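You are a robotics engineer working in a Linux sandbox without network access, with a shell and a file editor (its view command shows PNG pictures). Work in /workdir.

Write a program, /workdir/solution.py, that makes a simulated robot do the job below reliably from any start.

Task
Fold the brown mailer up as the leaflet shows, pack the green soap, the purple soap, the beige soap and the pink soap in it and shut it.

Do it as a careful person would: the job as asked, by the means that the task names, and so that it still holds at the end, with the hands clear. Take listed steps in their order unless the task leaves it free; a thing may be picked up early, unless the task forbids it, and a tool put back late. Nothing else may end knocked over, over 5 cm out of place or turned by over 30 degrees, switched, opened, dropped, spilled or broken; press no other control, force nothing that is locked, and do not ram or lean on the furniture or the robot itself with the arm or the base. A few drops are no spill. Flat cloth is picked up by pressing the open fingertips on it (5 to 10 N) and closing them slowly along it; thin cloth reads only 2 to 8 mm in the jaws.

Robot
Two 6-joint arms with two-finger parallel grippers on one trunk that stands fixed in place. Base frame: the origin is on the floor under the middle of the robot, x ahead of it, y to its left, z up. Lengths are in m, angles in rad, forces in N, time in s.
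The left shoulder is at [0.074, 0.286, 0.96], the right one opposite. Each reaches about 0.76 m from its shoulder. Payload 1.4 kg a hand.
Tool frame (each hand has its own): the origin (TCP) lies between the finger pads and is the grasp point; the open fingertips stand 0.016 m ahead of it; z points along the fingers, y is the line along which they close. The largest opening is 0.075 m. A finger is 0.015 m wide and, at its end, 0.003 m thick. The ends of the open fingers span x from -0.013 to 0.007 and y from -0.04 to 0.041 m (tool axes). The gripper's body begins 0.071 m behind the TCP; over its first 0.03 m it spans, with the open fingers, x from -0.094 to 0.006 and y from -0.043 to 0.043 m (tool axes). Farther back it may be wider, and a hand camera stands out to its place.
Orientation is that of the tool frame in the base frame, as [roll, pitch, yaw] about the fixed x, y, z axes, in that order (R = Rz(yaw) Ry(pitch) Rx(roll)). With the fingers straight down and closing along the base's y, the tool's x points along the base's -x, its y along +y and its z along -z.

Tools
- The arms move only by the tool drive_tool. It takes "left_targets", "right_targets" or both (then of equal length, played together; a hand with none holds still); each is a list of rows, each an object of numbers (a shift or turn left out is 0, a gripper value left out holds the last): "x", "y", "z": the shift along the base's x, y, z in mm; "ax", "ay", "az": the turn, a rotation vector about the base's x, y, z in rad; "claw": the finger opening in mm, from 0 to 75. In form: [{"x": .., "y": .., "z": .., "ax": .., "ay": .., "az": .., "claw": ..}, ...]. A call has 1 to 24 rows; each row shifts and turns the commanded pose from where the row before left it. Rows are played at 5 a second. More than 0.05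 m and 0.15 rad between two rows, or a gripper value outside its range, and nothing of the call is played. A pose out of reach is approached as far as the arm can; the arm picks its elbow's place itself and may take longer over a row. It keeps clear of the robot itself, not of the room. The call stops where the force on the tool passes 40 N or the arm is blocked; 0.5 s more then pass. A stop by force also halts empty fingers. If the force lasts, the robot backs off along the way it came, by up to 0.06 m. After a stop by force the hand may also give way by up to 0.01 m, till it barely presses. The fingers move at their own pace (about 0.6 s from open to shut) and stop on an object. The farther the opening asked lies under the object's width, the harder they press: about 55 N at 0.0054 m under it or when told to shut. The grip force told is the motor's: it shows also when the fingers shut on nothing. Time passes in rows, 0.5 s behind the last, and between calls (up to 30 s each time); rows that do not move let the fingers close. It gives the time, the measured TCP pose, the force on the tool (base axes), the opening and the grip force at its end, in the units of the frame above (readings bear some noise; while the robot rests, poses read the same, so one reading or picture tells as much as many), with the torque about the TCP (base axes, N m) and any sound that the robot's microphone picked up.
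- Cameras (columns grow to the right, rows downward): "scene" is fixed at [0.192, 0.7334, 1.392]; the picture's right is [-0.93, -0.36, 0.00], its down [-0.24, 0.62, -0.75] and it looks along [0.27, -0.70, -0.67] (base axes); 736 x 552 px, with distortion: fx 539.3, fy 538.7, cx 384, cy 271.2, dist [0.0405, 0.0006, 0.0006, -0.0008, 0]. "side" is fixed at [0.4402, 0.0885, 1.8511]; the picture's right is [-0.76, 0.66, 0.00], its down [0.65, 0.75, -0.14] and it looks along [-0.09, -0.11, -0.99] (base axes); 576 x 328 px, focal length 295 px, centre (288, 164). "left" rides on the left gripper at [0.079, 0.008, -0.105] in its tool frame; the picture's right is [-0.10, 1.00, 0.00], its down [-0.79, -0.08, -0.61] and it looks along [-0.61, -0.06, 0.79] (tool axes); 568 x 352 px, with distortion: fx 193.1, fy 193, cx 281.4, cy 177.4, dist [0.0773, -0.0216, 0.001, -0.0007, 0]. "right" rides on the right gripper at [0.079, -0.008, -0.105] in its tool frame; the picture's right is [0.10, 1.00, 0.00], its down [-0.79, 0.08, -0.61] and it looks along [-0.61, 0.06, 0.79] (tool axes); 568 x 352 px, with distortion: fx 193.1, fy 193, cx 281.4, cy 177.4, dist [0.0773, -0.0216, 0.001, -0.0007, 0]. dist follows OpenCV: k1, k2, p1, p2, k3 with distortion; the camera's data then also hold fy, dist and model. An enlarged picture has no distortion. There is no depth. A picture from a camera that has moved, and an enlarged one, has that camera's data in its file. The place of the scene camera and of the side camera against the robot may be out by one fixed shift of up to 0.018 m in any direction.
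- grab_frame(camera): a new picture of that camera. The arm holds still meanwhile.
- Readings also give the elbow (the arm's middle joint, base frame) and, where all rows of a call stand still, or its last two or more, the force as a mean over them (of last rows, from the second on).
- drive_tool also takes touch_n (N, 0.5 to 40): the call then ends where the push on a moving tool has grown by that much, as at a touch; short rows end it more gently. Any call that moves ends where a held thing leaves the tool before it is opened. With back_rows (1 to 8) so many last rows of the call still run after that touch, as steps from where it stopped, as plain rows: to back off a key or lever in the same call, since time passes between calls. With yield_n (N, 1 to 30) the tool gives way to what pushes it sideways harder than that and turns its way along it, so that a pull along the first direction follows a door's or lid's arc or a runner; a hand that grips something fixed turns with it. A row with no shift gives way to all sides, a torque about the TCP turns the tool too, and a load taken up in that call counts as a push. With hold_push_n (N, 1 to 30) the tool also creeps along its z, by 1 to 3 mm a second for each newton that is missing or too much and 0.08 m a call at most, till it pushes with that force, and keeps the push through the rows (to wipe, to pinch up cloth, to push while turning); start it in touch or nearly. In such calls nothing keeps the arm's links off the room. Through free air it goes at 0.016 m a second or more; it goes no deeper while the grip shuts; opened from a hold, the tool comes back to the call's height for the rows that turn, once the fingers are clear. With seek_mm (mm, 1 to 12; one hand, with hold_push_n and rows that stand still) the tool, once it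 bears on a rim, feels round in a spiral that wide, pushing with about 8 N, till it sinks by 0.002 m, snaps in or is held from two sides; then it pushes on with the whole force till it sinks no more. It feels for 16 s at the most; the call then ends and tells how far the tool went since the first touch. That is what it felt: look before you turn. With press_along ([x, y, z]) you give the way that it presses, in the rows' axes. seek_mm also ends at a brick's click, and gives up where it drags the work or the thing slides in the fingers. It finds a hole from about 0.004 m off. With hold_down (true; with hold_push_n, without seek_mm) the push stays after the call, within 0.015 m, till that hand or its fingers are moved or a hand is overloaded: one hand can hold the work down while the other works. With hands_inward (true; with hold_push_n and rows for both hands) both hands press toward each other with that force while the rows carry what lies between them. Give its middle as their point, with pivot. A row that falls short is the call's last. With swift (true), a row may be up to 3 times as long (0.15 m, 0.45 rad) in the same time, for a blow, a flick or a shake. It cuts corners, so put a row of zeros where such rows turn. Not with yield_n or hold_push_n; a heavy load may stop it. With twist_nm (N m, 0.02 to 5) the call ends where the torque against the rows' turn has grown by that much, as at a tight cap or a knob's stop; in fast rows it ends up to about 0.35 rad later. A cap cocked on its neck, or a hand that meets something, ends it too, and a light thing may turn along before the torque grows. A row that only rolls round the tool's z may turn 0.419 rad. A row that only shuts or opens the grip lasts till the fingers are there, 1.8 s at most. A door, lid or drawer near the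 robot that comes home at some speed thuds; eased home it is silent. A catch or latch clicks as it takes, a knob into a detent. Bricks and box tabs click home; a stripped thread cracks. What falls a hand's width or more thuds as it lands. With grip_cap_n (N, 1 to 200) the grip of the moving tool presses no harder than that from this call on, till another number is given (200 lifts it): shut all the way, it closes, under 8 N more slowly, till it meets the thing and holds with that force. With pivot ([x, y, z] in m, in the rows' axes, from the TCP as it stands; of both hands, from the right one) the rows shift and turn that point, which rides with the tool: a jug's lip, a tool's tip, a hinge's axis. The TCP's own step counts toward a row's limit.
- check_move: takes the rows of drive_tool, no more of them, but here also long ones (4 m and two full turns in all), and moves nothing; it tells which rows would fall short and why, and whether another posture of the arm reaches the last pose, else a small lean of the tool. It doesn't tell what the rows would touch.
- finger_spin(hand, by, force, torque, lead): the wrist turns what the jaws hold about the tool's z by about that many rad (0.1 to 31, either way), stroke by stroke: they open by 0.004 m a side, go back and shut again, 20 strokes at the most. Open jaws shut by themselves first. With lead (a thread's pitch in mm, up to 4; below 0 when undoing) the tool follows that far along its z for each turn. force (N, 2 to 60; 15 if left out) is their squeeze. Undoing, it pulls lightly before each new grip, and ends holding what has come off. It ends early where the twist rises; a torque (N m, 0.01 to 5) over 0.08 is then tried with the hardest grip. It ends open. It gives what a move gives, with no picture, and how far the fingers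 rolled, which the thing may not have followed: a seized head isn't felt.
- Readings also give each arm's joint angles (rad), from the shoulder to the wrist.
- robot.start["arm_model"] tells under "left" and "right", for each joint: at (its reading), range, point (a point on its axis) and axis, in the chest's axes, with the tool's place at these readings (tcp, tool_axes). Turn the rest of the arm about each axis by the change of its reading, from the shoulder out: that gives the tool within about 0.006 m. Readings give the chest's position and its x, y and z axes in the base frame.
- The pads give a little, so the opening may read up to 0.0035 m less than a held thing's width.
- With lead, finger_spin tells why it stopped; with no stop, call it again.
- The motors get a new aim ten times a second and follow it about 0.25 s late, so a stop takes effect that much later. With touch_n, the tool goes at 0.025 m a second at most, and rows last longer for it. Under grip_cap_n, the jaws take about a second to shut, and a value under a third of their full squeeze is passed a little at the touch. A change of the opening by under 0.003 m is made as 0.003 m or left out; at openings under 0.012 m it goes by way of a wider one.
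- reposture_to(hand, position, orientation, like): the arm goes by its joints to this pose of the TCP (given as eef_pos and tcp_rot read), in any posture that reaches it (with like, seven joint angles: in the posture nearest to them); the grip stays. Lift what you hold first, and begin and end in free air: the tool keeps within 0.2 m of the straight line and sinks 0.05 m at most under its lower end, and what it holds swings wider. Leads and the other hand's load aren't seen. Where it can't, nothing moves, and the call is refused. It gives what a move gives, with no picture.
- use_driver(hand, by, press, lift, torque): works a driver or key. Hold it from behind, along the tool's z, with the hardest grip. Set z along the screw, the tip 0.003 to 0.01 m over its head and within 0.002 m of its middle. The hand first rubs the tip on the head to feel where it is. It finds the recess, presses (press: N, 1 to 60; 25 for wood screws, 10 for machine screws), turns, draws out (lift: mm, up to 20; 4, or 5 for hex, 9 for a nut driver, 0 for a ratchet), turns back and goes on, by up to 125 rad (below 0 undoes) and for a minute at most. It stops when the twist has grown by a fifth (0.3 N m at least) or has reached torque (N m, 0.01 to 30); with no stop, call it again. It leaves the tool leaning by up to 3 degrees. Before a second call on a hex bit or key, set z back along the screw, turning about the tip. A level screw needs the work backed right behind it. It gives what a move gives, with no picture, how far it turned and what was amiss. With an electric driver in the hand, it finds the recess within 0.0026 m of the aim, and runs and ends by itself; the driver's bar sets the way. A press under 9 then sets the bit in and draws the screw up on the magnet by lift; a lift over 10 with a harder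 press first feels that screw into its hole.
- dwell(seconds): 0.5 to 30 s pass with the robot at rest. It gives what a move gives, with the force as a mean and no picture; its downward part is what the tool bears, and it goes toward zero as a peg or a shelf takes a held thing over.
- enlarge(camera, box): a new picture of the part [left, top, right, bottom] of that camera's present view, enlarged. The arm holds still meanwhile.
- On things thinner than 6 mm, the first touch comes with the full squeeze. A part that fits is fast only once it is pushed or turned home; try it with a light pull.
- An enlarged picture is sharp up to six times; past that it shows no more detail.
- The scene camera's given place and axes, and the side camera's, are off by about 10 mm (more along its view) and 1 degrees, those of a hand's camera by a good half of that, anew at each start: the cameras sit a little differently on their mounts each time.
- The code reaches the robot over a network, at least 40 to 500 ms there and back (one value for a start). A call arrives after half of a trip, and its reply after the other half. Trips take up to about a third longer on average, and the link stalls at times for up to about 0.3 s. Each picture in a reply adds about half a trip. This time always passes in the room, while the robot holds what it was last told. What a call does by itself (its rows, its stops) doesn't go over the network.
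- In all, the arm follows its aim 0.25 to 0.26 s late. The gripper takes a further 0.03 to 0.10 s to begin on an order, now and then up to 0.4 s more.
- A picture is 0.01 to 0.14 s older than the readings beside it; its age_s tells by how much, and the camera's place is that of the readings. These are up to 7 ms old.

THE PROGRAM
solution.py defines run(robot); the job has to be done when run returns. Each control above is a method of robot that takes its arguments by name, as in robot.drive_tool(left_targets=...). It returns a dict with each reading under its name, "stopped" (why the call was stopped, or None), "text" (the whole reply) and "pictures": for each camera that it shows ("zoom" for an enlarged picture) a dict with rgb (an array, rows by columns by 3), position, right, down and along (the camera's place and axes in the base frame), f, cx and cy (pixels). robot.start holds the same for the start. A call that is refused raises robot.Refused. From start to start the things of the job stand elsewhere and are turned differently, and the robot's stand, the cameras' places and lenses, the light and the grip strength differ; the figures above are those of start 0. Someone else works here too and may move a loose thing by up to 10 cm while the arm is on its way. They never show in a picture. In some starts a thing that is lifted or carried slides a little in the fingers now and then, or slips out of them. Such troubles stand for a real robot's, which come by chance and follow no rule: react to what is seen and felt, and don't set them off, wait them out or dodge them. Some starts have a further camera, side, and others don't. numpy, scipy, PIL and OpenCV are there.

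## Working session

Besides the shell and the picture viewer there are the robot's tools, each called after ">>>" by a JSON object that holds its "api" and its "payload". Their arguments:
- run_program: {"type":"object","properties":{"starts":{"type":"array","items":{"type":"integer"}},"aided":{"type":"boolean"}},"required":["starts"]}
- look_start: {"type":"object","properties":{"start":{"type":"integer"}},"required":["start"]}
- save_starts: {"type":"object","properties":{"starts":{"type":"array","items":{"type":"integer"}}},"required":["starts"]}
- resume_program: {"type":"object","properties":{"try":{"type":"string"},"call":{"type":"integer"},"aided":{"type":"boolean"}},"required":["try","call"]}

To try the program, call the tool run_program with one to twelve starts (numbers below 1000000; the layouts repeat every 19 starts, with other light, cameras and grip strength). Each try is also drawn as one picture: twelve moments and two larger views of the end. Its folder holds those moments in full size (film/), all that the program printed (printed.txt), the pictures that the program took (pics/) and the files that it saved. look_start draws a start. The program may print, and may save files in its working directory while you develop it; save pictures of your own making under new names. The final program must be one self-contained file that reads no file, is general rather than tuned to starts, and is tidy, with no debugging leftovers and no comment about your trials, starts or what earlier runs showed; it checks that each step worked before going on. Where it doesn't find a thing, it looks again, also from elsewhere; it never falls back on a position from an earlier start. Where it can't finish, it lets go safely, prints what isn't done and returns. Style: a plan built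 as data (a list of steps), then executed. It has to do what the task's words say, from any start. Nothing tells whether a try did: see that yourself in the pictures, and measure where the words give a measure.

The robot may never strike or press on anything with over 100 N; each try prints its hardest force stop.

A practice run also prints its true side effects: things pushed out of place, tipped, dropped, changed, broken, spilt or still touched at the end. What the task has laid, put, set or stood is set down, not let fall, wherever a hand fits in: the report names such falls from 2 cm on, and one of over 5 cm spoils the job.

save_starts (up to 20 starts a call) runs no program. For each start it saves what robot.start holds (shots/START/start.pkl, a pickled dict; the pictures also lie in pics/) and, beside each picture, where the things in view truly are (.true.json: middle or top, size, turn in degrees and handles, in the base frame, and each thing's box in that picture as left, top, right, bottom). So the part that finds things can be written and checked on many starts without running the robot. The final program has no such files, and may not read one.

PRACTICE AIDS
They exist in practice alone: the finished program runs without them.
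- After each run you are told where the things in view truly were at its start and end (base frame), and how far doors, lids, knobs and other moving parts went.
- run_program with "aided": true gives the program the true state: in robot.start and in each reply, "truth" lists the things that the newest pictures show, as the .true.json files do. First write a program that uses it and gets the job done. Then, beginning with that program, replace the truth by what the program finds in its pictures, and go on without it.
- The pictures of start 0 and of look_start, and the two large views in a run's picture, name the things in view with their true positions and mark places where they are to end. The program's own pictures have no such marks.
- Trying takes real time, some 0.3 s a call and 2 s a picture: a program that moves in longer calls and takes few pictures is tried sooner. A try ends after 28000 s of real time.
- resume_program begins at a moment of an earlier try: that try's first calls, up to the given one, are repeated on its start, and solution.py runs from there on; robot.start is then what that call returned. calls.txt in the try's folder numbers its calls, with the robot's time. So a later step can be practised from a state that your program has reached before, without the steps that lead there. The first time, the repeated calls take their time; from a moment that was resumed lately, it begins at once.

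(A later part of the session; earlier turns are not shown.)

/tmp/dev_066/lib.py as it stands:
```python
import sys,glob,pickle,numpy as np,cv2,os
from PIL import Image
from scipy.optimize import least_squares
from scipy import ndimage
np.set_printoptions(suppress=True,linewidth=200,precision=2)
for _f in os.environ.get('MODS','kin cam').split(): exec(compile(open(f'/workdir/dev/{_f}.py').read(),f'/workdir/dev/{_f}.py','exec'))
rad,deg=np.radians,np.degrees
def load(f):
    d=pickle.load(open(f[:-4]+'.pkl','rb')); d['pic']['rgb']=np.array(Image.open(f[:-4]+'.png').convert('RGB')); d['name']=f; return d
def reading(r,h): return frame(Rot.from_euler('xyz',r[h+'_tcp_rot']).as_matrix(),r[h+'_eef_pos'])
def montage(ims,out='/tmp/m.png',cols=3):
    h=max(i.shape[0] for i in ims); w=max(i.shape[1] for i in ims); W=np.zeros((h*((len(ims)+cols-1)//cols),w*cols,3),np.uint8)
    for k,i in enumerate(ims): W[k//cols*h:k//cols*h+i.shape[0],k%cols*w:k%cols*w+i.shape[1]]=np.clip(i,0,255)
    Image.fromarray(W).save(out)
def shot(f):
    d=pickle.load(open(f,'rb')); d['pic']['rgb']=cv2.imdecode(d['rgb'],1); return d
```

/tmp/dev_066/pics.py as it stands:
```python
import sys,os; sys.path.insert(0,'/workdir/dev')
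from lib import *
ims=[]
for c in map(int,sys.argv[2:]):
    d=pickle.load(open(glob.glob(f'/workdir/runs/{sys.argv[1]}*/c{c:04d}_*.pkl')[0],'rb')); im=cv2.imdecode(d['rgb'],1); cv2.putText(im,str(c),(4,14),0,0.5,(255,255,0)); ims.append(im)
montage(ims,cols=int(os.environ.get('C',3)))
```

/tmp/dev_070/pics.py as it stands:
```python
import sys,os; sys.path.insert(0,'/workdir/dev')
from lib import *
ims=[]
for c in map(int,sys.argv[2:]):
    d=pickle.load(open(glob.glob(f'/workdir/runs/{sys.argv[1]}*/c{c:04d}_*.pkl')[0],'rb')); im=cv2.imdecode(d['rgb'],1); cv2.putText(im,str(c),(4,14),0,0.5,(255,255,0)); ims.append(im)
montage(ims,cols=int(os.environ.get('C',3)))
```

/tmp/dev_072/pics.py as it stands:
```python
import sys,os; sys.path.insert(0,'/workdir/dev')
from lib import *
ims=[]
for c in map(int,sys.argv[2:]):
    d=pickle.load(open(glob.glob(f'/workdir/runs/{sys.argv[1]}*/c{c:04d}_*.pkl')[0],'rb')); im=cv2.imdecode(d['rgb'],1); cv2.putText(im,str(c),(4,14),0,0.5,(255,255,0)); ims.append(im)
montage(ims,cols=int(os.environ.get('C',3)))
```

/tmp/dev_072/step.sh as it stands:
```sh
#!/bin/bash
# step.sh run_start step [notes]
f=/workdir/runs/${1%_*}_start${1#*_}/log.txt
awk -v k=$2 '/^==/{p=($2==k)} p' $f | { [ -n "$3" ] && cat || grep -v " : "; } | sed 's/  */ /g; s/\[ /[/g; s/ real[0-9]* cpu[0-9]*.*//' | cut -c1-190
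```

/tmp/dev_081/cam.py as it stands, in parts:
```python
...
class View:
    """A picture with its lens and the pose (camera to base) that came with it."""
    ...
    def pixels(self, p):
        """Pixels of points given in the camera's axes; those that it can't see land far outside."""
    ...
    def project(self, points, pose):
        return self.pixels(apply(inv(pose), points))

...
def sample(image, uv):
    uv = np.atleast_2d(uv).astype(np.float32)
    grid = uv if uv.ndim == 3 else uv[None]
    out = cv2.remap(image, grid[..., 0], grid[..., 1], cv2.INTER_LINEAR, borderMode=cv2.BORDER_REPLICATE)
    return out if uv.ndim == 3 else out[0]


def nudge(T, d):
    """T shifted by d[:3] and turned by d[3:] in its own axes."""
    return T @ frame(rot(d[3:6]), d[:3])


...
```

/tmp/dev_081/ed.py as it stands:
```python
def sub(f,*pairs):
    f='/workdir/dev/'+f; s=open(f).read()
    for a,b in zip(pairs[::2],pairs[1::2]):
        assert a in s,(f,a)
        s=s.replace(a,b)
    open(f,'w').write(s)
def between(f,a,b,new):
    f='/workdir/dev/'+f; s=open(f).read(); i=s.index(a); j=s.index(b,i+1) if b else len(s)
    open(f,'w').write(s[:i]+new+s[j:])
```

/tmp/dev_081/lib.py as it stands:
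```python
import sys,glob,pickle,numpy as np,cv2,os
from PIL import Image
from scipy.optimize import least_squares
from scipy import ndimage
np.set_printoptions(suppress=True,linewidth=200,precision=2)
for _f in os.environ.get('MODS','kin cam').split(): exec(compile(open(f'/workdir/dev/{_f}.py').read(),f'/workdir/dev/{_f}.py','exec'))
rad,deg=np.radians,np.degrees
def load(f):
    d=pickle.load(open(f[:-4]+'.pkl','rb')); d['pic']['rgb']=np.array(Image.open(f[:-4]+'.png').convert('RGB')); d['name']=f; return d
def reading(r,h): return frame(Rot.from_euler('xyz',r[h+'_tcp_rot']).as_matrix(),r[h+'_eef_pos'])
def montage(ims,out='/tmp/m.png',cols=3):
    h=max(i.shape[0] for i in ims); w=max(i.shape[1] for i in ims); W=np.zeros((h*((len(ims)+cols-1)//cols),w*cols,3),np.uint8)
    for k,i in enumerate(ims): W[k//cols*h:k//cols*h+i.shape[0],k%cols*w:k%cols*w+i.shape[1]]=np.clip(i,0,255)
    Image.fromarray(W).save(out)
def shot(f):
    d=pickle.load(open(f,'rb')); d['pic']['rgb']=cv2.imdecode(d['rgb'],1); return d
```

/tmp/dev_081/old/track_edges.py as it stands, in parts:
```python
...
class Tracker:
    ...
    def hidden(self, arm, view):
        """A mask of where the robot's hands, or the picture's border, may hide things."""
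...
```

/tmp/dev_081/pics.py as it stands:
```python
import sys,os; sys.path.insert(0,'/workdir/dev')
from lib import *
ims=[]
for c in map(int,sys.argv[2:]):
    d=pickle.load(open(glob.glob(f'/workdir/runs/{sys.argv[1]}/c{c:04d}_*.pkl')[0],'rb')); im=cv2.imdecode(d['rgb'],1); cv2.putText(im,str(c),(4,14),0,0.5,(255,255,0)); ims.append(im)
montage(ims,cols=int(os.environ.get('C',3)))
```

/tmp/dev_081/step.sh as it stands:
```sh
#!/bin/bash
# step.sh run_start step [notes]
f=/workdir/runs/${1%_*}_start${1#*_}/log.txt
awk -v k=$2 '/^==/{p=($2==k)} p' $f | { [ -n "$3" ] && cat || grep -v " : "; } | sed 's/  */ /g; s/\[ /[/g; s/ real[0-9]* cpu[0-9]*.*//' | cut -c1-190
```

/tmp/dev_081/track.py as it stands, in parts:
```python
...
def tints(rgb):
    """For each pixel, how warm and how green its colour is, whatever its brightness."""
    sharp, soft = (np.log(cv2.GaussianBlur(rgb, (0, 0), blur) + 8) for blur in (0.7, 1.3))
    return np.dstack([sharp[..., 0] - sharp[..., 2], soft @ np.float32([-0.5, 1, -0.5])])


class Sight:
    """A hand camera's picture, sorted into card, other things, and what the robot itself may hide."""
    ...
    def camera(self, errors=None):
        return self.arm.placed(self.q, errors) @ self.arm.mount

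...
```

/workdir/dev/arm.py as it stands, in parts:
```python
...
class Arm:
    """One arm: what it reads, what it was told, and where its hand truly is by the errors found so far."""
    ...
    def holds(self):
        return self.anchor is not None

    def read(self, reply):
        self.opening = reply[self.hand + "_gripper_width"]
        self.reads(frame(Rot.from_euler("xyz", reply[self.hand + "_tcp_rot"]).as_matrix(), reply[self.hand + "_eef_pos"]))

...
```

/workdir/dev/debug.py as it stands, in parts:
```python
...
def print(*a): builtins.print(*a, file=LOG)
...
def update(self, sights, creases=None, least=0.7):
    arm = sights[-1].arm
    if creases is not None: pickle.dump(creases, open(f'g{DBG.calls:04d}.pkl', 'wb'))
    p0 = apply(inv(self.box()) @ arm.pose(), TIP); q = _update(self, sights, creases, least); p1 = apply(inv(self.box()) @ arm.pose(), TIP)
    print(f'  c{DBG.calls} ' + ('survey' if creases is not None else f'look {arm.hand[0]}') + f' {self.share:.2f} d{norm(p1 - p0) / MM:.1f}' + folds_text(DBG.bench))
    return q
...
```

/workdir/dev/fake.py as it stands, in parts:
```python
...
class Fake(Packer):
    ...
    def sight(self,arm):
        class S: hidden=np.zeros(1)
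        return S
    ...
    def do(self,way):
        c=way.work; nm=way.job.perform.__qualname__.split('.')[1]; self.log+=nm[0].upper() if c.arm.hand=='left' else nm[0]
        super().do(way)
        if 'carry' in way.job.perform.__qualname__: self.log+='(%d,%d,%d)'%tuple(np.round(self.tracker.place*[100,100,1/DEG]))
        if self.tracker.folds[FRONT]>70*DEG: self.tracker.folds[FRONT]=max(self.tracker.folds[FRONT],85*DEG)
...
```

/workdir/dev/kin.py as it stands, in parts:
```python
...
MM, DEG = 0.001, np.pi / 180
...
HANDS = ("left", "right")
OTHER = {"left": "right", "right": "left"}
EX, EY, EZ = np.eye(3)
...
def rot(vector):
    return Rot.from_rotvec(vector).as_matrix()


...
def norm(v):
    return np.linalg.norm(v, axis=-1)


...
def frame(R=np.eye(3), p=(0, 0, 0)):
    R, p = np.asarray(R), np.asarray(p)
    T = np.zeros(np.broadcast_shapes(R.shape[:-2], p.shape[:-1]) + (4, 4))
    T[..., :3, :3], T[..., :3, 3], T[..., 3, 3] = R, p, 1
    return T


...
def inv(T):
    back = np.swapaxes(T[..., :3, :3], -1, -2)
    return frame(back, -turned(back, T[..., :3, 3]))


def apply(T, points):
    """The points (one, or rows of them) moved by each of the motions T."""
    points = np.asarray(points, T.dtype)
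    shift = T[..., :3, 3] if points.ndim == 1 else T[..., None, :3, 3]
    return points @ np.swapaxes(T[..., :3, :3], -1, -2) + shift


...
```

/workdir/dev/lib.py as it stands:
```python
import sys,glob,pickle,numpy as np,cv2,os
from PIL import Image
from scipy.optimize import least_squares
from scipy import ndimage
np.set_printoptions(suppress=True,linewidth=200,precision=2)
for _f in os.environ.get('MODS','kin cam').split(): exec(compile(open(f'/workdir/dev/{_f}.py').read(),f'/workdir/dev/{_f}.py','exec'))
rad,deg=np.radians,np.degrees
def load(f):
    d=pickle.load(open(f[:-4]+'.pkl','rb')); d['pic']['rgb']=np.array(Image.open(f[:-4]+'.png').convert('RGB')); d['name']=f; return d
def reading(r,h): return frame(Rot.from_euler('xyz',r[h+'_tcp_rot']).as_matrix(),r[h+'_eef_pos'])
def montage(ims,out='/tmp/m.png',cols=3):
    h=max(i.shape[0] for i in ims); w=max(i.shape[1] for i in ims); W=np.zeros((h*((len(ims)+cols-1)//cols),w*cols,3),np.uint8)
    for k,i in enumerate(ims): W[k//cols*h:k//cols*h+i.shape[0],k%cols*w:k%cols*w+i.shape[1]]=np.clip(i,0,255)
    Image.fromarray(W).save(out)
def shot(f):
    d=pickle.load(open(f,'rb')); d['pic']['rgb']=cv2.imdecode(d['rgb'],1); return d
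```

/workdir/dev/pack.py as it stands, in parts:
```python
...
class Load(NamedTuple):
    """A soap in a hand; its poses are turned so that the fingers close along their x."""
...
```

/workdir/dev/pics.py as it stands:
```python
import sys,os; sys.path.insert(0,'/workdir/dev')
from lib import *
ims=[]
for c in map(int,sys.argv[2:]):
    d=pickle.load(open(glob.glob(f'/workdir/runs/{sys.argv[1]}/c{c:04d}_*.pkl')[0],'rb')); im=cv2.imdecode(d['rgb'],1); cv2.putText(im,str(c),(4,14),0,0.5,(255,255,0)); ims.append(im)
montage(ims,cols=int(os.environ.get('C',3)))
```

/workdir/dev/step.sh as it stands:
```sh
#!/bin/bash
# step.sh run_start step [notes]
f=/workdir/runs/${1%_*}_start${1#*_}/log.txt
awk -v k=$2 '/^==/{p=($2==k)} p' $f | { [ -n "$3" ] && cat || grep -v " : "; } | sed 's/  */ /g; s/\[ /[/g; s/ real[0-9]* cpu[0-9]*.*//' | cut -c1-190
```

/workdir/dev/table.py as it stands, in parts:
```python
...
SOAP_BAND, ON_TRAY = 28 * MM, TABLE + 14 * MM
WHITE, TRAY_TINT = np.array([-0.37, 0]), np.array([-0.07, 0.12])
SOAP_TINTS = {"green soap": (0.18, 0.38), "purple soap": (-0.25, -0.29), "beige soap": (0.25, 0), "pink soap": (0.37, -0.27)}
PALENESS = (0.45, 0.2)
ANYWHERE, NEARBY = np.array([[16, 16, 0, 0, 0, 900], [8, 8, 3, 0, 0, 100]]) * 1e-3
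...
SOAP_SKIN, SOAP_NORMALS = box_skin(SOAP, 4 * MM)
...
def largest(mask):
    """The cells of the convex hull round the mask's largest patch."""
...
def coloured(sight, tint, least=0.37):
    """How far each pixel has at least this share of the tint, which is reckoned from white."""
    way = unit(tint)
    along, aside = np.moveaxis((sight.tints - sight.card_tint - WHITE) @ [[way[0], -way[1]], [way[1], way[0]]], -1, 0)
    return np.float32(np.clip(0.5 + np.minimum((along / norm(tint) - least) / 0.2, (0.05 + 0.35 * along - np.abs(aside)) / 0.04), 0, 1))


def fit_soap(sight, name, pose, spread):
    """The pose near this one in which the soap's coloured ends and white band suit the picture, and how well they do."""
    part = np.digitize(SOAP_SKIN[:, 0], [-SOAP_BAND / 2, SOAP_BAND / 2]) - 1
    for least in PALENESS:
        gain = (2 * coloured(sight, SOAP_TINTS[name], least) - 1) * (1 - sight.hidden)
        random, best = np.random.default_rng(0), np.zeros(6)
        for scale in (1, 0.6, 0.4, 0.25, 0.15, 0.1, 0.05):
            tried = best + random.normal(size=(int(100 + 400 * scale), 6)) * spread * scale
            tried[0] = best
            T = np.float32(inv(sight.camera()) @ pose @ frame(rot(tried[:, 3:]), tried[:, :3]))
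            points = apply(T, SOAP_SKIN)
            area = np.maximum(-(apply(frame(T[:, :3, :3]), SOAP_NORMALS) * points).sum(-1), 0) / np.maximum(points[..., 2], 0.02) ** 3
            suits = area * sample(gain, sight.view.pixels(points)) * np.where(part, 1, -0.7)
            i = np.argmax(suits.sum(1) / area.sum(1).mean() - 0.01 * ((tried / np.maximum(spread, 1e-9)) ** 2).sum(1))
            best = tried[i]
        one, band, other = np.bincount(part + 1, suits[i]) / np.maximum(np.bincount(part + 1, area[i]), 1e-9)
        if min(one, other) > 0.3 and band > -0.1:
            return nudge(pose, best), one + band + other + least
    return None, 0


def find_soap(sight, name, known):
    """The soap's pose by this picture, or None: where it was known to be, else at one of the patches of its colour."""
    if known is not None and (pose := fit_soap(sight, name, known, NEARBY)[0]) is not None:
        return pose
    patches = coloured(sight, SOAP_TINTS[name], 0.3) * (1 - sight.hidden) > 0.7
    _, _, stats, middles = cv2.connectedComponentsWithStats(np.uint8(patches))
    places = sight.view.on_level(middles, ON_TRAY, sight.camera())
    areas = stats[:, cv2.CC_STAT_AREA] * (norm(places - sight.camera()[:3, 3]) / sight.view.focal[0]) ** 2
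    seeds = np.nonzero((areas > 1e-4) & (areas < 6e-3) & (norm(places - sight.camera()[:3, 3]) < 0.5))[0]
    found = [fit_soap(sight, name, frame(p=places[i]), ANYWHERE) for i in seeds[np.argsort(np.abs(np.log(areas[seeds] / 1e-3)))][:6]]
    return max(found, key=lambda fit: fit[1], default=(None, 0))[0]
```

```bash
cd /workdir && for s in 19 21 24 27 29 31; do for k in 10 12; do echo "--- $s $k"; dev/step.sh 082_$s $k | grep -E "press|ironed|survey|!" | sed 's/ w0.0 g[0-9]*//; s/\. press//' | cut -c1-150; done; done
```

```text
--- 19 10
 c529 survey 0.87 d0.8
 c546 survey 0.84 d0.5
 c548 survey 0.84 d1.4 low=56(48)
 c568  [-0.3 3. -12. ] tip[46.8 11.9 55.7] F[-2 0 -11] rwtT=60(84) riw=13(10)
 c570  [-0.2 2. -20. ] tip[49.3 12. 55.2] F[1 -2 -16] rwtT=60(90) riw=13(7)
 ! c571 right ft [-0.4, 1.8, 30.4] mine [-1.8 -2.4 -23.7]
 c572  [-0.2 1.5 -28. ] tip[49.8 11.1 53.9] F[1 -2 -25]
 c574 . ironed tip[50.4 11.4 53.7] F[1 -2 -25] rwtT=60(93)
 c584 survey 0.88 d0.7 bw=47 rbe=85(85) row=52(52) rwtT=51(55) liw=3(8)
--- 19 12
 c690  [0.2 -3. -12. ] tip[-50.9 7.3 55.1] F[1 0 -12] lwtT=60(91) liw=13(8)
 c692  [0.2 -2. -20. ] tip[-48.3 5.1 55.2] F[-2 -1 -17]
 c694  [0.1 -1.5 -28. ] tip[-50.1 5. 51.2] F[-2 -2 -25]
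 c696 . ironed tip[-51. 5.2 51.2] F[-2 -2 -25]
 c706 survey 0.81 d0.4 lwtT=60(54)
 c709 survey 0.97 d3.3 lid=-5(-0) lfe=82(86) low=51(51) lwtT=54(54) liw=9(8)
--- 21 10
 c600 survey 0.90 d3.6 row=50(47) rwtT=2(6)
 c616 survey 0.79 d0.1
 c618 survey 0.92 d1.4
 c638  [-0.2 3. -12. ] tip[47.5 8.9 54.5] F[0 0 -11] rwtT=60(90) riw=13(6)
 c640  [-0.1 2. -20. ] tip[53.2 6.5 52.6] F[1 -2 -17] row=53(86) rwtT=60(96)
 ! c641 right ft [-3.6, -2.3, 32.1] mine [0.3 1.1 -24.5]
 c642  [-0.1 1.5 -28. ] tip[51.1 2.6 47.9] F[0 0 -24]
 c644 . ironed tip[51. 3. 47.8] F[0 0 -24]
 c654 survey 0.90 d1.6 bw=47 rbe=89(87) row=52(51) rwtT=53(56) riw=10(6) low=39(39) M(425,46,0,-87,0)
--- 21 12
 c739  [-0.1 -3. -12. ] tip[-49.1 22.9 56.6] F[0 -1 -12] lfe=83(90)
 c741  [-0.1 -2. -20. ] tip[-49.3 20.2 53.3] F[-1 -2 -18]
 ! c742 left ft [-5.0, -2.1, 32.0] mine [-1.4 1.7 -24.8]
 c743  [-0. -1.5 -28. ] tip[-48.4 19.8 52.1] F[-1 -1 -25] lwtT=60(91) liw=13(3)
 c745 . ironed tip[-49.5 20.5 52.1] F[-1 -1 -25]
 c755 survey 0.93 d1.2 lwtT=47(54) liw=10(2)
--- 24 10
 c540 survey 0.95 d1.1
 c559  [-0.4 3. -12. ] tip[41.9 -10.1 53.1] F[1 -1 -10] rwtT=60(90) riw=13(7)
 c561  [-0.3 2. -20. ] tip[43. -6.5 52.2] F[3 -1 -15] rwtT=60(93) riw=13(4)
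 c563  [-0.2 1.5 -28. ] tip[44.5 -8.1 48.1] F[5 -2 -23]
 c565 . ironed tip[46.9 -7.8 48. ] F[4 -2 -23] row=53(87) rwtT=60(98)
 c575 survey 0.92 d6.0 bw=48 rbe=88(87) rfe=86(84) row=49(48) rwtT=49(58) riw=10(2) lbe=88(87) M(402,82,0,-82,0)
--- 24 12
 c683  [0.5 -3. -12. ] tip[-49.1 26.3 55.8] F[1 -1 -12] lwtT=60(90) liw=13(8)
 c685  [0.3 -2. -20. ] tip[-48.9 24.6 54.3] F[-2 -3 -17]
 c687  [0.2 -1.5 -28. ] tip[-55.8 21. 49.9] F[-2 -3 -22] low=55(85) lwtT=60(97) liw=13(5)
 c689 . ironed tip[-55.2 18.7 49.6] F[-2 -3 -22]
 c699 survey 0.97 d1.5 lid=-5(-0) tf=3(-0) low=51 lwtT=56(57) liw=10(8)
--- 27 10
 c617 survey 0.91 d4.5 rwtT=10
 c636  [-0.3 3. -12. ] tip[48.8 24.3 56.6] F[-3 0 -12] rwtT=60(92) riw=13(6)
 c638  [-0.2 2. -20. ] tip[53.3 22.6 52.7] F[-1 -1 -18] row=53(86)
 !! c639 stopped: stopped in row 2 (right hand): the arm was blocked; the commanded pose is now the measured one
 !! c643 stopped: stopped in row 5 (right hand): the arm was blocked; the commanded pose is now the measured one
 !! c647 stopped: stopped in row 5 (right hand): the arm was blocked; the commanded pose is now the measured one
 c660 survey 0.91 d5.5 bw=47 rbe=89(87) row=51(52) rwtT=54(55) riw=9(6) lbe=88(86) M(387,88,0,-84,0)
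--- 27 12
 c748  [0.1 -3. -12. ] tip[-50.3 24.2 55.5] F[0 -1 -12] lwtT=60(89) liw=13(6)
 c750  [0.1 -2. -20. ] tip[-49.3 21.8 53.6] F[-2 -4 -17]
 c752  [0.1 -1.5 -28. ] tip[-54.3 21.7 50.9] F[-2 -3 -22] low=53(84) lwtT=60(97)
 c754 . ironed tip[-54.9 22.1 50.5] F[-2 -3 -22]
 c764 survey 0.95 d4.5 lfe=81(86) lwtT=54(57) liw=10(6) M(378,88,0,-87,0)
--- 29 10
 c606 survey 0.85 d3.5 rfe=95
 c622 survey 0.86 d2.2
 c641  [-0.3 3. -12. ] tip[42.6 -9. 57.6] F[2 -1 -12]
 c643  [-0.2 2. -20. ] tip[44.2 -8.9 57.7] F[3 -1 -20]
 c645  [-0.2 1.5 -28. ] tip[46.2 -9.2 52.2] F[3 -1 -26] rfe=95(96)
 c647 . ironed tip[46.2 -9.2 51.5] F[4 -1 -26] rwtT=60(57) riw=13(40)
 c657 survey 0.87 d2.6 fw=75 bw=46 rbe=89(88) row=51(51) rwtT=52(31) riw=2(24) M(413,88,0,-85,0)
--- 29 12
--- 31 10
 c523 survey 0.88 d2.5 bw=36 rwtT=3(10)
 c539 survey 0.81 d0.1
 c541 survey 0.95 d2.4 row=56
 c561  [-0.5 3. -12. ] tip[50.4 13. 54.6] F[0 -2 -11] row=54(88) rwtT=60(93) riw=13(16)
 c563  [-0.3 2. -20. ] tip[52. 13.1 55.9] F[1 -4 -17]
 ! c564 right ft [-6.4, -0.2, 30.2] mine [-2.6 -1.1 -25. ]
 c565  [-0.2 1.5 -28. ] tip[54.1 13. 51.8] F[1 -3 -25]
 c567 . ironed tip[53.9 13.1 51.6] F[1 -3 -25]
 c577 survey 0.87 d3.5 bw=48 rbe=87(86) row=52(52) rwtT=59(56) low=37 M(403,49,0,-81,0)
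--- 31 12
 c665  [0.3 -3. -12. ] tip[-47.1 10.8 55.9] F[-2 -2 -7] lwtT=60(92)
 c667  [0.2 -2. -20. ] tip[-50.8 9.4 53.7] F[-2 -3 -17] low=53(87) lwtT=60(95) liw=13(3)
 !! c668 stopped: stopped in row 2 (left hand): the arm was blocked; the commanded pose is now the measured one
 ! c672 left ft [-4.2, -1.0, 33.7] mine [-1.2 0.3 -25.3]
 c673  [0.2 -1.5 -28. ] tip[-55.9 0.4 50.8] F[0 -1 -26] low=53(83) liw=13(8)
 c675 . ironed tip[-56.2 0.7 50.8] F[1 -1 -26]
 c685 survey 0.94 d2.5 lwtT=48(56) liw=10(2)
```

```bash
cd /workdir && python3 dev/pics.py 082_start27 887 893 899 901 
```

```text
(no output)
```

View /tmp/m.png

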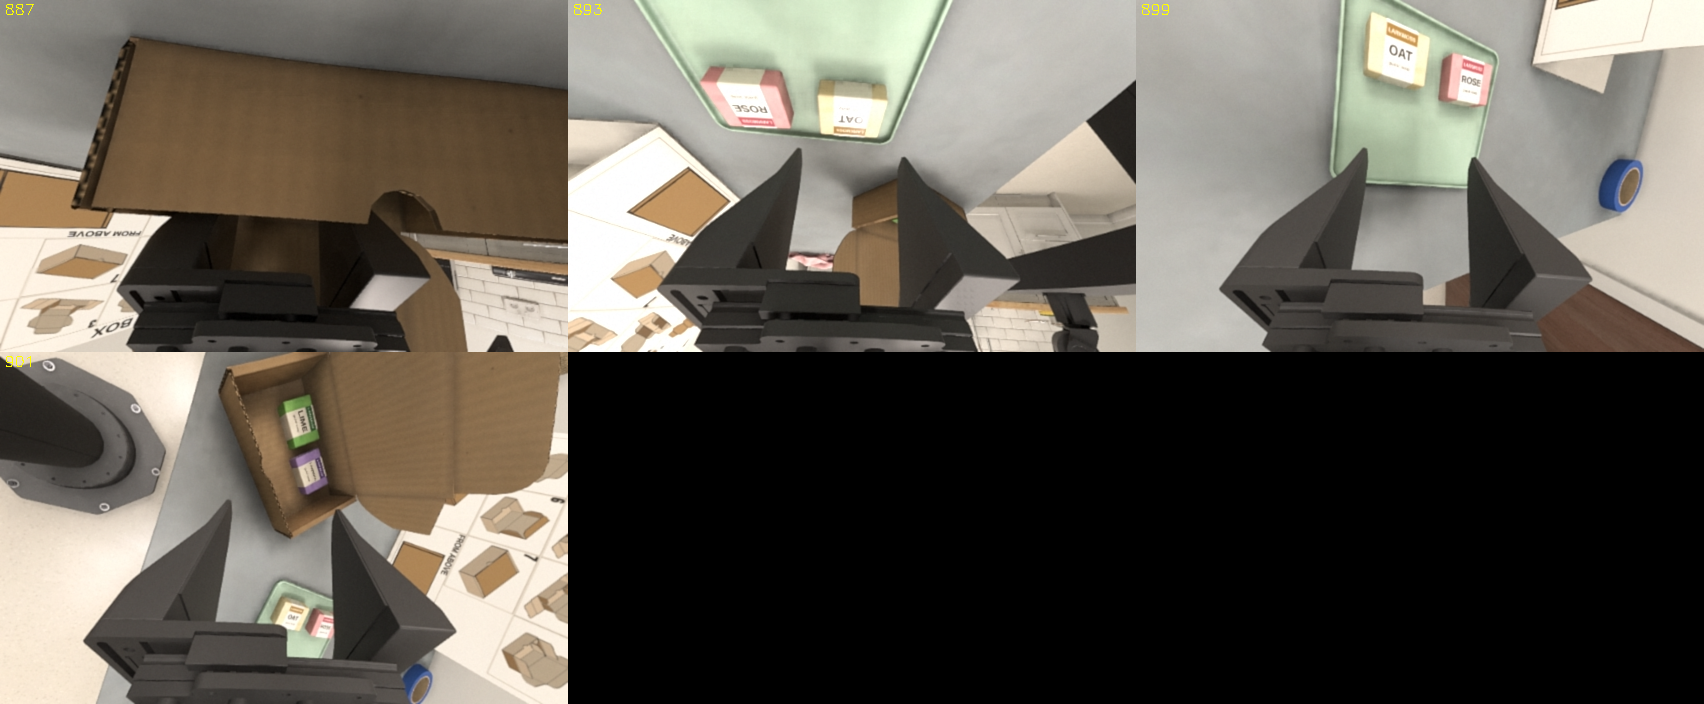

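```bash
cd /workdir && cat dev/fake.py | head -60; cat > /tmp/a.py <<'E'
import sys,os; sys.path.insert(0,'/workdir/dev'); os.environ['MODS']='kin cam blank body arm track table'
from lib import *
for c,pts in ((893,[(255,105),(316,105),(285,95),(300,40),(145,85),(180,80)]),(899,[(240,25),(287,70),(262,40),(270,120),(312,80),(333,80)]),(901,[(280,255),(303,272),(292,262),(275,290)])):
    d=shot(glob.glob(f'/workdir/runs/082_start27/c{c:04d}_*.pkl')[0]); rgb=np.float32(d['pic']['rgb']); t=tints(rgb); ct=d['state']['arms'][d['hand']]['card_tint']
    print(c,ct)
    for x,y in pts: print('  ',(x,y),rgb[y,x],t[y,x]-ct-WHITE)
E
python3 /tmp/a.py
```

```text
# offline dry run: perfect arms, folds follow the first guess
import sys,os,time; sys.path.insert(0,'/workdir/dev'); os.environ.setdefault('MODS','kin cam blank body arm track table bench skills place pack plan')
from lib import *
import copy,json,traceback
np.set_printoptions(precision=1)
def truth(s):
    t={}
    for f in glob.glob(f'/workdir/shots/{s}/**/*.true.json',recursive=True): t.update({x['name']:x for x in json.load(open(f))['things']})
    return t
class R:
    class Refused(Exception): pass
class Fake(Packer):
    quiet=False; robot=R; log=''
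    def play(self,arm,orders,claws,**o):
        arm.order=orders[-1]; arm.claw=float(np.clip(np.ravel(claws)[-1],0,0.075)); arm.opening=max(arm.claw,0.0017)+0.007*(o.get('grip_cap_n')==SOAP_GRIP or bool(arm.load))+0.004*(abs(arm.claw-0.003)<1e-6)
        q=arm.solve(arm.aim); arm.q=q-arm.give(q,arm.order); arm.reading=chain(arm.hand,arm.q)[0]
        self.rows=getattr(self,'rows',0)+len(orders)+5; self.heard=['click']*2
    def call(self,*a,**k): return {}
    def probe(self,*a): pass
    note=probe
    def look(self,arm): return self.sight(arm)
    def sight(self,arm):
        class S: hidden=np.zeros(1)
        return S
    def note_soaps(self,sight,name):
        if self.soaps[name] is None:
            for n in SOAP_TINTS: self.soaps[n]=frame(rot(EZ*self.true[n]['yaw']*DEG),self.true[n]['centre'])
        if np.all(np.abs(apply(inv(self.tracker.box()),self.soaps[name][:3,3])[:2])<(0.055,0.04)): self.packed.add(name)
    def expect(self,folds,creases,slid=0):
        folds=folds.copy(); wings=[]
        for c in creases:
            if c in [LID] and self.tracker.folds[c]+0.1<folds[c]<80*DEG: folds[c]*=1.15
            if c==BACK and self.tracker.folds[c]+0.1<folds[c]<60*DEG: folds[c]-=5*DEG
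        super().expect(folds,creases,slid)
    def do(self,way):
        c=way.work; nm=way.job.perform.__qualname__.split('.')[1]; self.log+=nm[0].upper() if c.arm.hand=='left' else nm[0]
        super().do(way)
        if 'carry' in way.job.perform.__qualname__: self.log+='(%d,%d,%d)'%tuple(np.round(self.tracker.place*[100,100,1/DEG]))
        if self.tracker.folds[FRONT]>70*DEG: self.tracker.folds[FRONT]=max(self.tracker.folds[FRONT],85*DEG)
import lib; lib.fit_soap=lambda sight,name,pose,spread:(pose,1)
def fake(run,step,start=None):
    s=pickle.load(open(sorted(glob.glob(f'/workdir/runs/{run}'+('*' if start is None else f'_start{start}')))[0]+f'/state{step:02d}.pkl','rb'))
    b=Fake.__new__(Fake); b.heard=[]; b.arms={h:Arm.__new__(Arm) for h in HANDS}; b.tracker=Tracker.__new__(Tracker); b.tracker.arms=b.arms
    for h,a in b.arms.items():
        a.bent=a.load=a.lead=a.anchor=None; a.__dict__.update({k:v for k,v in s['arms'][h].items() if k!='holds'})
        if a.load: a.load=Load(*a.load)
    b.tracker.locked=np.zeros(17,bool); b.tracker.rivals=[]; b.tracker.update=lambda *a: True; b.tracker.__dict__.update(s['tracker']); b.tracker.adopt(b.tracker.state)
    b.caution=1; b.squeezed=None; b.swung=set(); b.tried={h:[] for h in HANDS}; b.fixed,b.tray,b.soaps,b.packed,b.clicks,b.edge=NOTHING,None,dict.fromkeys(SOAP_TINTS),set(),dict.fromkeys(SIDES,0),0.2; b.__dict__.update(s['bench'])
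    b.true=truth((start if start is not None else 11)%19); return b
def layout(s):
    b=fake('055',6); t=b.true=truth(s); m=t['brown mailer']; b.tracker.locked[:]=False; b.tracker.folds[:]=0; b.tracker.place[:]=*m['centre'][:2],m['yaw']*DEG
    so=[t[n] for n in SOAP_TINTS]; mid=np.mean([s['centre'] for s in so],0); yaw=np.angle(np.mean([np.exp(1j*s['yaw']*DEG) for s in so]))
    b.tray=(np.abs((MAP-mid)@rot(EZ*yaw))[...,:2]<(0.088,0.083)).all(-1); c=b.mailer_cloud(); b.edge=c[:,0].min()
    leaf=pickle.load(open('/workdir/dev/leaflets.pkl','rb'))[s]
    b.fixed=np.vstack([leaf,rim_of(b.tray)+0.008*EZ])
    for h,a in b.arms.items(): a.aim=frame(axes(-EZ,-EX),(0.4,0.2*SIDE_OF[h],1.0)); b.play(a,[a.solve(a.aim)],0.07)
    return b
def once(act):
    def f(b):
        if b.stuck: raise Trouble('again')
893 [0.49 0.05]
   (255, 105) [255. 255. 214.] [0.06 0.04]
   (316, 105) [255. 255. 236.] [-0.04 -0.  ]
   (285, 95) [190. 185. 157.] [0.06 0.01]
   (300, 40) [216. 234. 202.] [-0.05  0.06]
   (145, 85) [255. 196. 190.] [ 0.17 -0.15]
   (180, 80) [200. 194. 166.] [0.07 0.02]
899 [0.49 0.05]
   (240, 25) [255. 255. 225.] [0.01 0.01]
   (287, 70) [255. 251. 200.] [0.12 0.05]
   (262, 40) [255. 249. 223.] [ 0.04 -0.02]
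   (270, 120) [186. 204. 173.] [-0.05  0.07]
   (312, 80) [166. 112. 101.] [ 0.32 -0.17]
   (333, 80) [255. 255. 254.] [-0.07 -0.04]
901 [0.49 0.05]
   (280, 255) [157. 144. 105.] [0.26 0.06]
   (303, 272) [168. 169. 139.] [0.06 0.04]
   (292, 262) [255. 249. 239.] [-0.05 -0.03]
   (275, 290) [77. 72. 67.] [ 0.   -0.04]
```

```bash
cd /workdir && cat dev/ed.py && python3 - <<'E'
import sys; sys.path.insert(0,'dev')
from ed import *
between('table.py','def fit_soap(sight','def find_soap(', '''def soap_clues(sight, name):
    """Pairs of pictures: what each pixel speaks for a coloured end of this soap, and for its white band.
    The palest soap loses its colour in a bright light; on the tray it is known by having none of the others' colours."""
    if name == PALEST:
        tray = coloured(sight, TRAY_TINT)
        others = np.max([tray, *(coloured(sight, tint) for each, tint in SOAP_TINTS.items() if each != name)], 0)
        yield (np.where(largest(tray > 0.6), 1 - 2 * others, -0.3),) * 2
    for least in PALENESS:
        own = 2 * coloured(sight, SOAP_TINTS[name], least) - 1
        yield own, -0.7 * own


def fit_soap(sight, name, pose, spread):
    """The pose near this one in which the soap's ends and band suit the picture, and how well they do."""
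    part = np.digitize(SOAP_SKIN[:, 0], [-SOAP_BAND / 2, SOAP_BAND / 2]) - 1
    for k, clues in enumerate(soap_clues(sight, name)):
        gains = np.float32(np.dstack(clues) * (1 - sight.hidden[..., None]))
        random, best = np.random.default_rng(0), np.zeros(6)
        for scale in (1, 0.6, 0.4, 0.25, 0.15, 0.1, 0.05):
            tried = best + random.normal(size=(int(100 + 400 * scale), 6)) * spread * scale
            tried[0] = best
            T = np.float32(inv(sight.camera()) @ pose @ frame(rot(tried[:, 3:]), tried[:, :3]))
            points = apply(T, SOAP_SKIN)
            area = np.maximum(-(apply(frame(T[:, :3, :3]), SOAP_NORMALS) * points).sum(-1), 0) / np.maximum(points[..., 2], 0.02) ** 3
            suits = area * np.where(part, *np.moveaxis(sample(gains, sight.view.pixels(points)), -1, 0))
            i = np.argmax(suits.sum(1) / area.sum(1).mean() - 0.01 * ((tried / np.maximum(spread, 1e-9)) ** 2).sum(1))
            best = tried[i]
        one, band, other = np.bincount(part + 1, suits[i]) / np.maximum(np.bincount(part + 1, area[i]), 1e-9)
        if min(one, other) > 0.3 and band > -0.1:
            return nudge(pose, best), one + band + other - 0.25 * k
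    return None, 0


''')
sub('table.py','PALENESS = (0.45, 0.2)','PALEST, PALENESS = "beige soap", (0.45, 0.2)')
E
sed -n 60,85p dev/fake.py; grep -n "def sample" -A8 dev/cam.py; ls runs | tail -60 | tr '\n' ' '
```

```text
def sub(f,*pairs):
    f='/workdir/dev/'+f; s=open(f).read()
    for a,b in zip(pairs[::2],pairs[1::2]):
        assert a in s,(f,a)
        s=s.replace(a,b)
    open(f,'w').write(s)
def between(f,a,b,new):
    f='/workdir/dev/'+f; s=open(f).read(); i=s.index(a); j=s.index(b,i+1) if b else len(s)
    open(f,'w').write(s[:i]+new+s[j:])
        if b.stuck: raise Trouble('again')
        try: act(b)
        except OutOfReach: b.stuck=1; raise
    return f
Fake.stuck=0
def dry(b,first=1,last=99):
    import io,contextlib
    for k,step in list(enumerate(PLAN))[first:last]:
        b.log=''; t0=time.time(); o=io.StringIO()
        with contextlib.redirect_stdout(o): ok=carry_out(b,step._replace(act=once(step.act)))
        tr=set(l.split(': ')[-1] for l in o.getvalue().splitlines() if 'slid' not in l)
        print(f'{k}'+b.log+(f' ({time.time()-t0:.0f}s)' if time.time()-t0>20 else '')+(f' !{tr}' if tr else ''),end=' ',flush=True)
        if not ok: print('FAILED',step.what,b.tracker.place*[100,100,1/DEG]); return False
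    print('ok'); return True
def why(b,strokes,other=None):
    for st in strokes:
        poses,merit=st.course(st.turns); poses=np.array(poses); ok=np.nonzero(merit>-5)[0]
        if len(ok)>600: ok=ok[np.argsort(-merit[ok])[:600]]
        poses=poses[:,ok]; o=f'{getattr(st.about,"point",getattr(st.about,"tips",np.zeros(3)))[:2]/MM} n{len(ok)}'
        for arm in b.arms.values():
            free=leeway(arm.solve(poses)).min(0)>0.07
            tr=np.min([trunk_gap(apply(chain(arm.hand,arm.strained(arm.solve(p),st.press*(k>0)))[0],shape(o).hull)).min(1) for k,(p,o) in enumerate(zip(poses,st.openings))],0)>TRUNK_ROOM
            cl=np.array([clearance(arm,at,op,np.vstack([sc,b.things]+([] if other is None else [other]))) for at,op,sc in zip(poses,st.openings,st.scenes)])
            m=free&tr
            o+=f' | {arm.hand[0]} reach{free.sum()} +trunk{m.sum()} clear{(cl.min(0)>=1).sum()} best{cl.min(0).max():.1f} both{(m&(cl.min(0)>=1)).sum()}'+(f' {cl[:,m][:,cl[:,m].min(0).argmax()]}' if m.any() else '')
        print(o)
42:def sample(image, uv):
43-    uv = np.atleast_2d(uv).astype(np.float32)
44-    grid = uv if uv.ndim == 3 else uv[None]
45-    out = cv2.remap(image, grid[..., 0], grid[..., 1], cv2.INTER_LINEAR, borderMode=cv2.BORDER_REPLICATE)
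46-    return out if uv.ndim == 3 else out[0]
47-
48-
49-def nudge(T, d):
50-    """T shifted by d[:3] and turned by d[3:] in its own axes."""
062_start11 063_start11 064_start11 065_start11 066_start11 067_start11 067_start13 068_start0 068_start13 068_start7 069_start13 070_start0 070_start13 071_start0 071_start1 071_start10 071_start11 071_start13 071_start16 071_start2 071_start5 072_start0 072_start1 072_start10 072_start13 072_start2 072_start5 073_start0 074_start0 074_start1 074_start10 074_start11 074_start13 074_start5 075_start13 076_start13 077_start1 078_start13 079_start13 080_start13 081_start0 081_start1 081_start10 081_start11 081_start13 081_start16 081_start2 081_start5 082_start19 082_start20 082_start21 082_start22 082_start23 082_start24 082_start27 082_start28 082_start29 082_start31 083_start23 084_start23 
```

```bash
cd /workdir && cat dev/redo.py; cat > dev/soapfit.py <<'E'
# soapfit.py name runglob: offline soap fits against the truth
import sys,os; sys.path.insert(0,'/workdir/dev')
from fake import *
import lib
name=sys.argv[1]+' soap'
exec(compile(open('/workdir/dev/table.py').read(),'table','exec'),lib.__dict__)
def sight_of(d):
    arms={h:Arm.__new__(Arm) for h in HANDS}
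    for h,a in arms.items():
        a.bent=a.load=a.lead=a.anchor=a.card_tint=None; a.__dict__.update({k:v for k,v in d['state']['arms'][h].items() if k!='holds'})
        if a.load: a.load=Load(*a.load)
    return Sight(arms[d['hand']],View(d['pic']),arms[OTHER[d['hand']]])
if __name__=='__main__':
  rng=np.random.default_rng(0)
  for run in [r for g in sys.argv[2:] for r in sorted(glob.glob(f'/workdir/runs/{g}'))]:
    o=''
    for f in sorted(glob.glob(run+'/c*.pkl')):
        d=pickle.load(open(f,'rb')); t={x['name']:x for x in d['truth'] or []}.get(name)
        a=d['state']['arms'][d['hand']]
        if not t or a.get('card_tint') is None or a.get('load') or not d['state']['tracker'].get('locked',np.zeros(1)).sum()>10: continue
        if norm(np.array(t['centre'])-d['pic']['position'])>0.33 or t['centre'][2]<0.7535: continue
        d['pic']['rgb']=cv2.imdecode(d['rgb'],1); s=sight_of(d); T=frame(rot(EZ*t['yaw']*DEG),t['centre'])
        uv=s.view.project(apply(T,SOAP_SKIN),s.camera())
        if (sample(s.hidden,uv)>0.1).mean()>0.2 or not s.view.holds(uv).all(): continue
        def err(p):
            if p is None: return '-'
            e=inv(T)@p; return '%.0f/%.0f'%(norm(e[:2,3])/MM,(np.arctan2(e[1,0],e[0,0])/DEG+90)%180-90)
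        prior=nudge(T,rng.normal(size=6)*[0.005,0.005,0,0,0,0.08]); r=[]
        for lib.PALEST in ('beige soap',''):
            r+=[err(lib.fit_soap(s,name,prior,NEARBY)[0]),err(lib.find_soap(s,name,None))]
        o+=f" c{int(f.split('/')[-1][1:5])}[{r[0]} {r[1]}|{r[2]} {r[3]}]"
    if o: print(run[14:],o,flush=True)
E
python3 dev/soapfit.py beige '082*' '081*' '072*' '074*'
```

```text
exec(open('/workdir/dev/fake.py').read())
def sights(run,cs):
    arms={h:Arm.__new__(Arm) for h in HANDS}; S=[]
    for k in cs:
        d=shot(glob.glob(f'/workdir/runs/{run}/c{k:04d}_*.pkl')[0])
        for h in HANDS:
            arms[h].__dict__.update(copy.deepcopy(d['state']['arms'][h]))
            if arms[h].load: arms[h].load=Load(*arms[h].load)
        S.append(Sight(arms[d['hand']],View(d['pic']),arms[OTHER[d['hand']]]))
    tr=Tracker.__new__(Tracker); tr.arms=arms; tr.__dict__.update(copy.deepcopy(d['state']['tracker'])); tr.adopt(tr.state)
    return tr,S,d
def overlay(tr,s,card=False):
    im=(np.dstack([s.card*255]*3) if card else s.view.rgb).astype(np.uint8).copy(); fr=tr.frames()
    for i,o in enumerate(BLANK.outline):
        p=apply(fr[i],BLANK.rim[BLANK.rim_owner==i]); uv=s.view.project(p,s.camera()); cv2.polylines(im,[np.int32(uv*16)],True,(255,0,0),1,cv2.LINE_AA,4)
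    return im
def redo(run,c,swung=None,n=2):
    tr,S,d=sights(run,range(c-n+1,c+1))
    if n>1 and swung is None: swung=pickle.load(open(f'/workdir/runs/{run}/g{c:04d}.pkl','rb'))
    p0=tr.place*[1e3,1e3,1/DEG]; f0=np.round(tr.folds/DEG).astype(int); ok=tr.update(S,swung)
    print(c,p0,f0,'->',ok,f'{tr.share:.2f}',tr.place*[1e3,1e3,1/DEG],np.round(tr.folds/DEG).astype(int)); return tr,S
082_start19  c758[8/-0 8/2|9/1 8/1] c788[8/1 12/0|9/0 -] c831[8/-1 11/0|10/0 11/1] c997[8/-2 -|8/-2 -]
082_start21  c805[5/1 3/-0|5/-0 5/-1] c826[7/0 9/-18|6/1 7/-0] c832[- -|- -] c855[6/2 7/-2|5/2 6/0] c883[6/-0 6/-2|4/-0 4/-0]
082_start24  c753[4/-0 3/-1|3/-0 3/-0] c756[2/-3 -|2/-0 -] c762[- -|- -] c782[2/-1 2/-3|4/0 4/-2] c824[1/-1 3/0|2/-1 2/-0] c992[0/4 -|0/4 -]
082_start27  c814[5/1 5/0|5/1 5/0] c835[7/2 50/80|7/2 8/2] c840[- -|- -] c857[5/1 6/1|9/0 9/0] c863[5/2 3/2|3/0 4/0] c867[14/-4 15/-6|11/-1 8/1] c893[5/1 6/1|- -] c899[5/1 4/0|- -] c932[7/0 4/-0|4/-1 457/-65]
082_start31  c735[11/-1 13/-1|13/0 13/1] c737[9/-1 11/-1|7/-3 11/-0] c757[10/-2 13/-2|12/0 13/0] c781[15/-2 15/-0|15/-2 15/-0] c832[12/-1 12/-0|13/1 13/1] c857[10/-1 13/1|12/1 13/2] c859[11/1 13/2|9/4 14/1] c1020[10/-2 -|10/-2 -]
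081_start0  c722[8/-0 9/1|8/-0 9/1] c750[11/0 15/0|12/1 16/0] c787[10/0 14/-1|13/2 13/1] c794[11/1 14/2|8/0 14/1]
081_start11  c668[3/-4 3/3|3/-1 3/1] c698[3/-0 6/-1|4/0 6/0] c736[4/0 7/0|7/1 7/1] c743[5/-3 7/0|9/-1 8/-0]
081_start16  c713[7/1 8/-1|6/1 7/1] c715[8/2 9/-16|8/1 6/1] c721[- 75/81|- -] c739[8/0 8/1|6/-1 7/-0] c745[10/-1 12/0|- -] c777[8/0 8/-0|7/1 7/1] c1093[7/-0 -|7/-0 -]
072_start2  c728[6/0 5/4|4/0 6/0] c751[3/3 6/-17|4/2 4/2] c757[- -|- -] c774[5/-0 5/-0|4/-0 4/0] c796[5/-1 4/-2|5/-1 4/-0] c802[5/-1 5/-1|5/-1 5/-1]
```

```bash
cd /workdir && cat > /tmp/a.py <<'E'
import sys; sys.argv=['x','beige']; sys.path.insert(0,'/workdir/dev')
from soapfit import *
ims=[]
for run,c in (('082_start27',835),('081_start16',721),('082_start21',826),('082_start27',932),('082_start24',756),('082_start19',997)):
    d=shot(glob.glob(f'/workdir/runs/{run}/c{c:04d}_*.pkl')[0]); s=sight_of(d); im=s.view.rgb.astype(np.uint8).copy()
    for lib.PALEST,col in (('beige soap',(255,0,0)),('',(0,0,255))):
        p=lib.find_soap(s,name,None)
        if p is not None: cv2.polylines(im,[cv2.convexHull(np.int32(s.view.project(apply(p,SOAP_SKIN),s.camera())))],True,col,1); print(c,lib.fit_soap(s,name,p,NEARBY*0.1)[1])
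    ims.append(im)
montage(ims)
E
python3 /tmp/a.py
```

```text
835 1.7031739317842454
835 1.5842882892628634
721 1.4005256282014573
826 2.3311501232250817
826 2.018945292857465
932 2.986817483491688
932 1.0956053913239048
```

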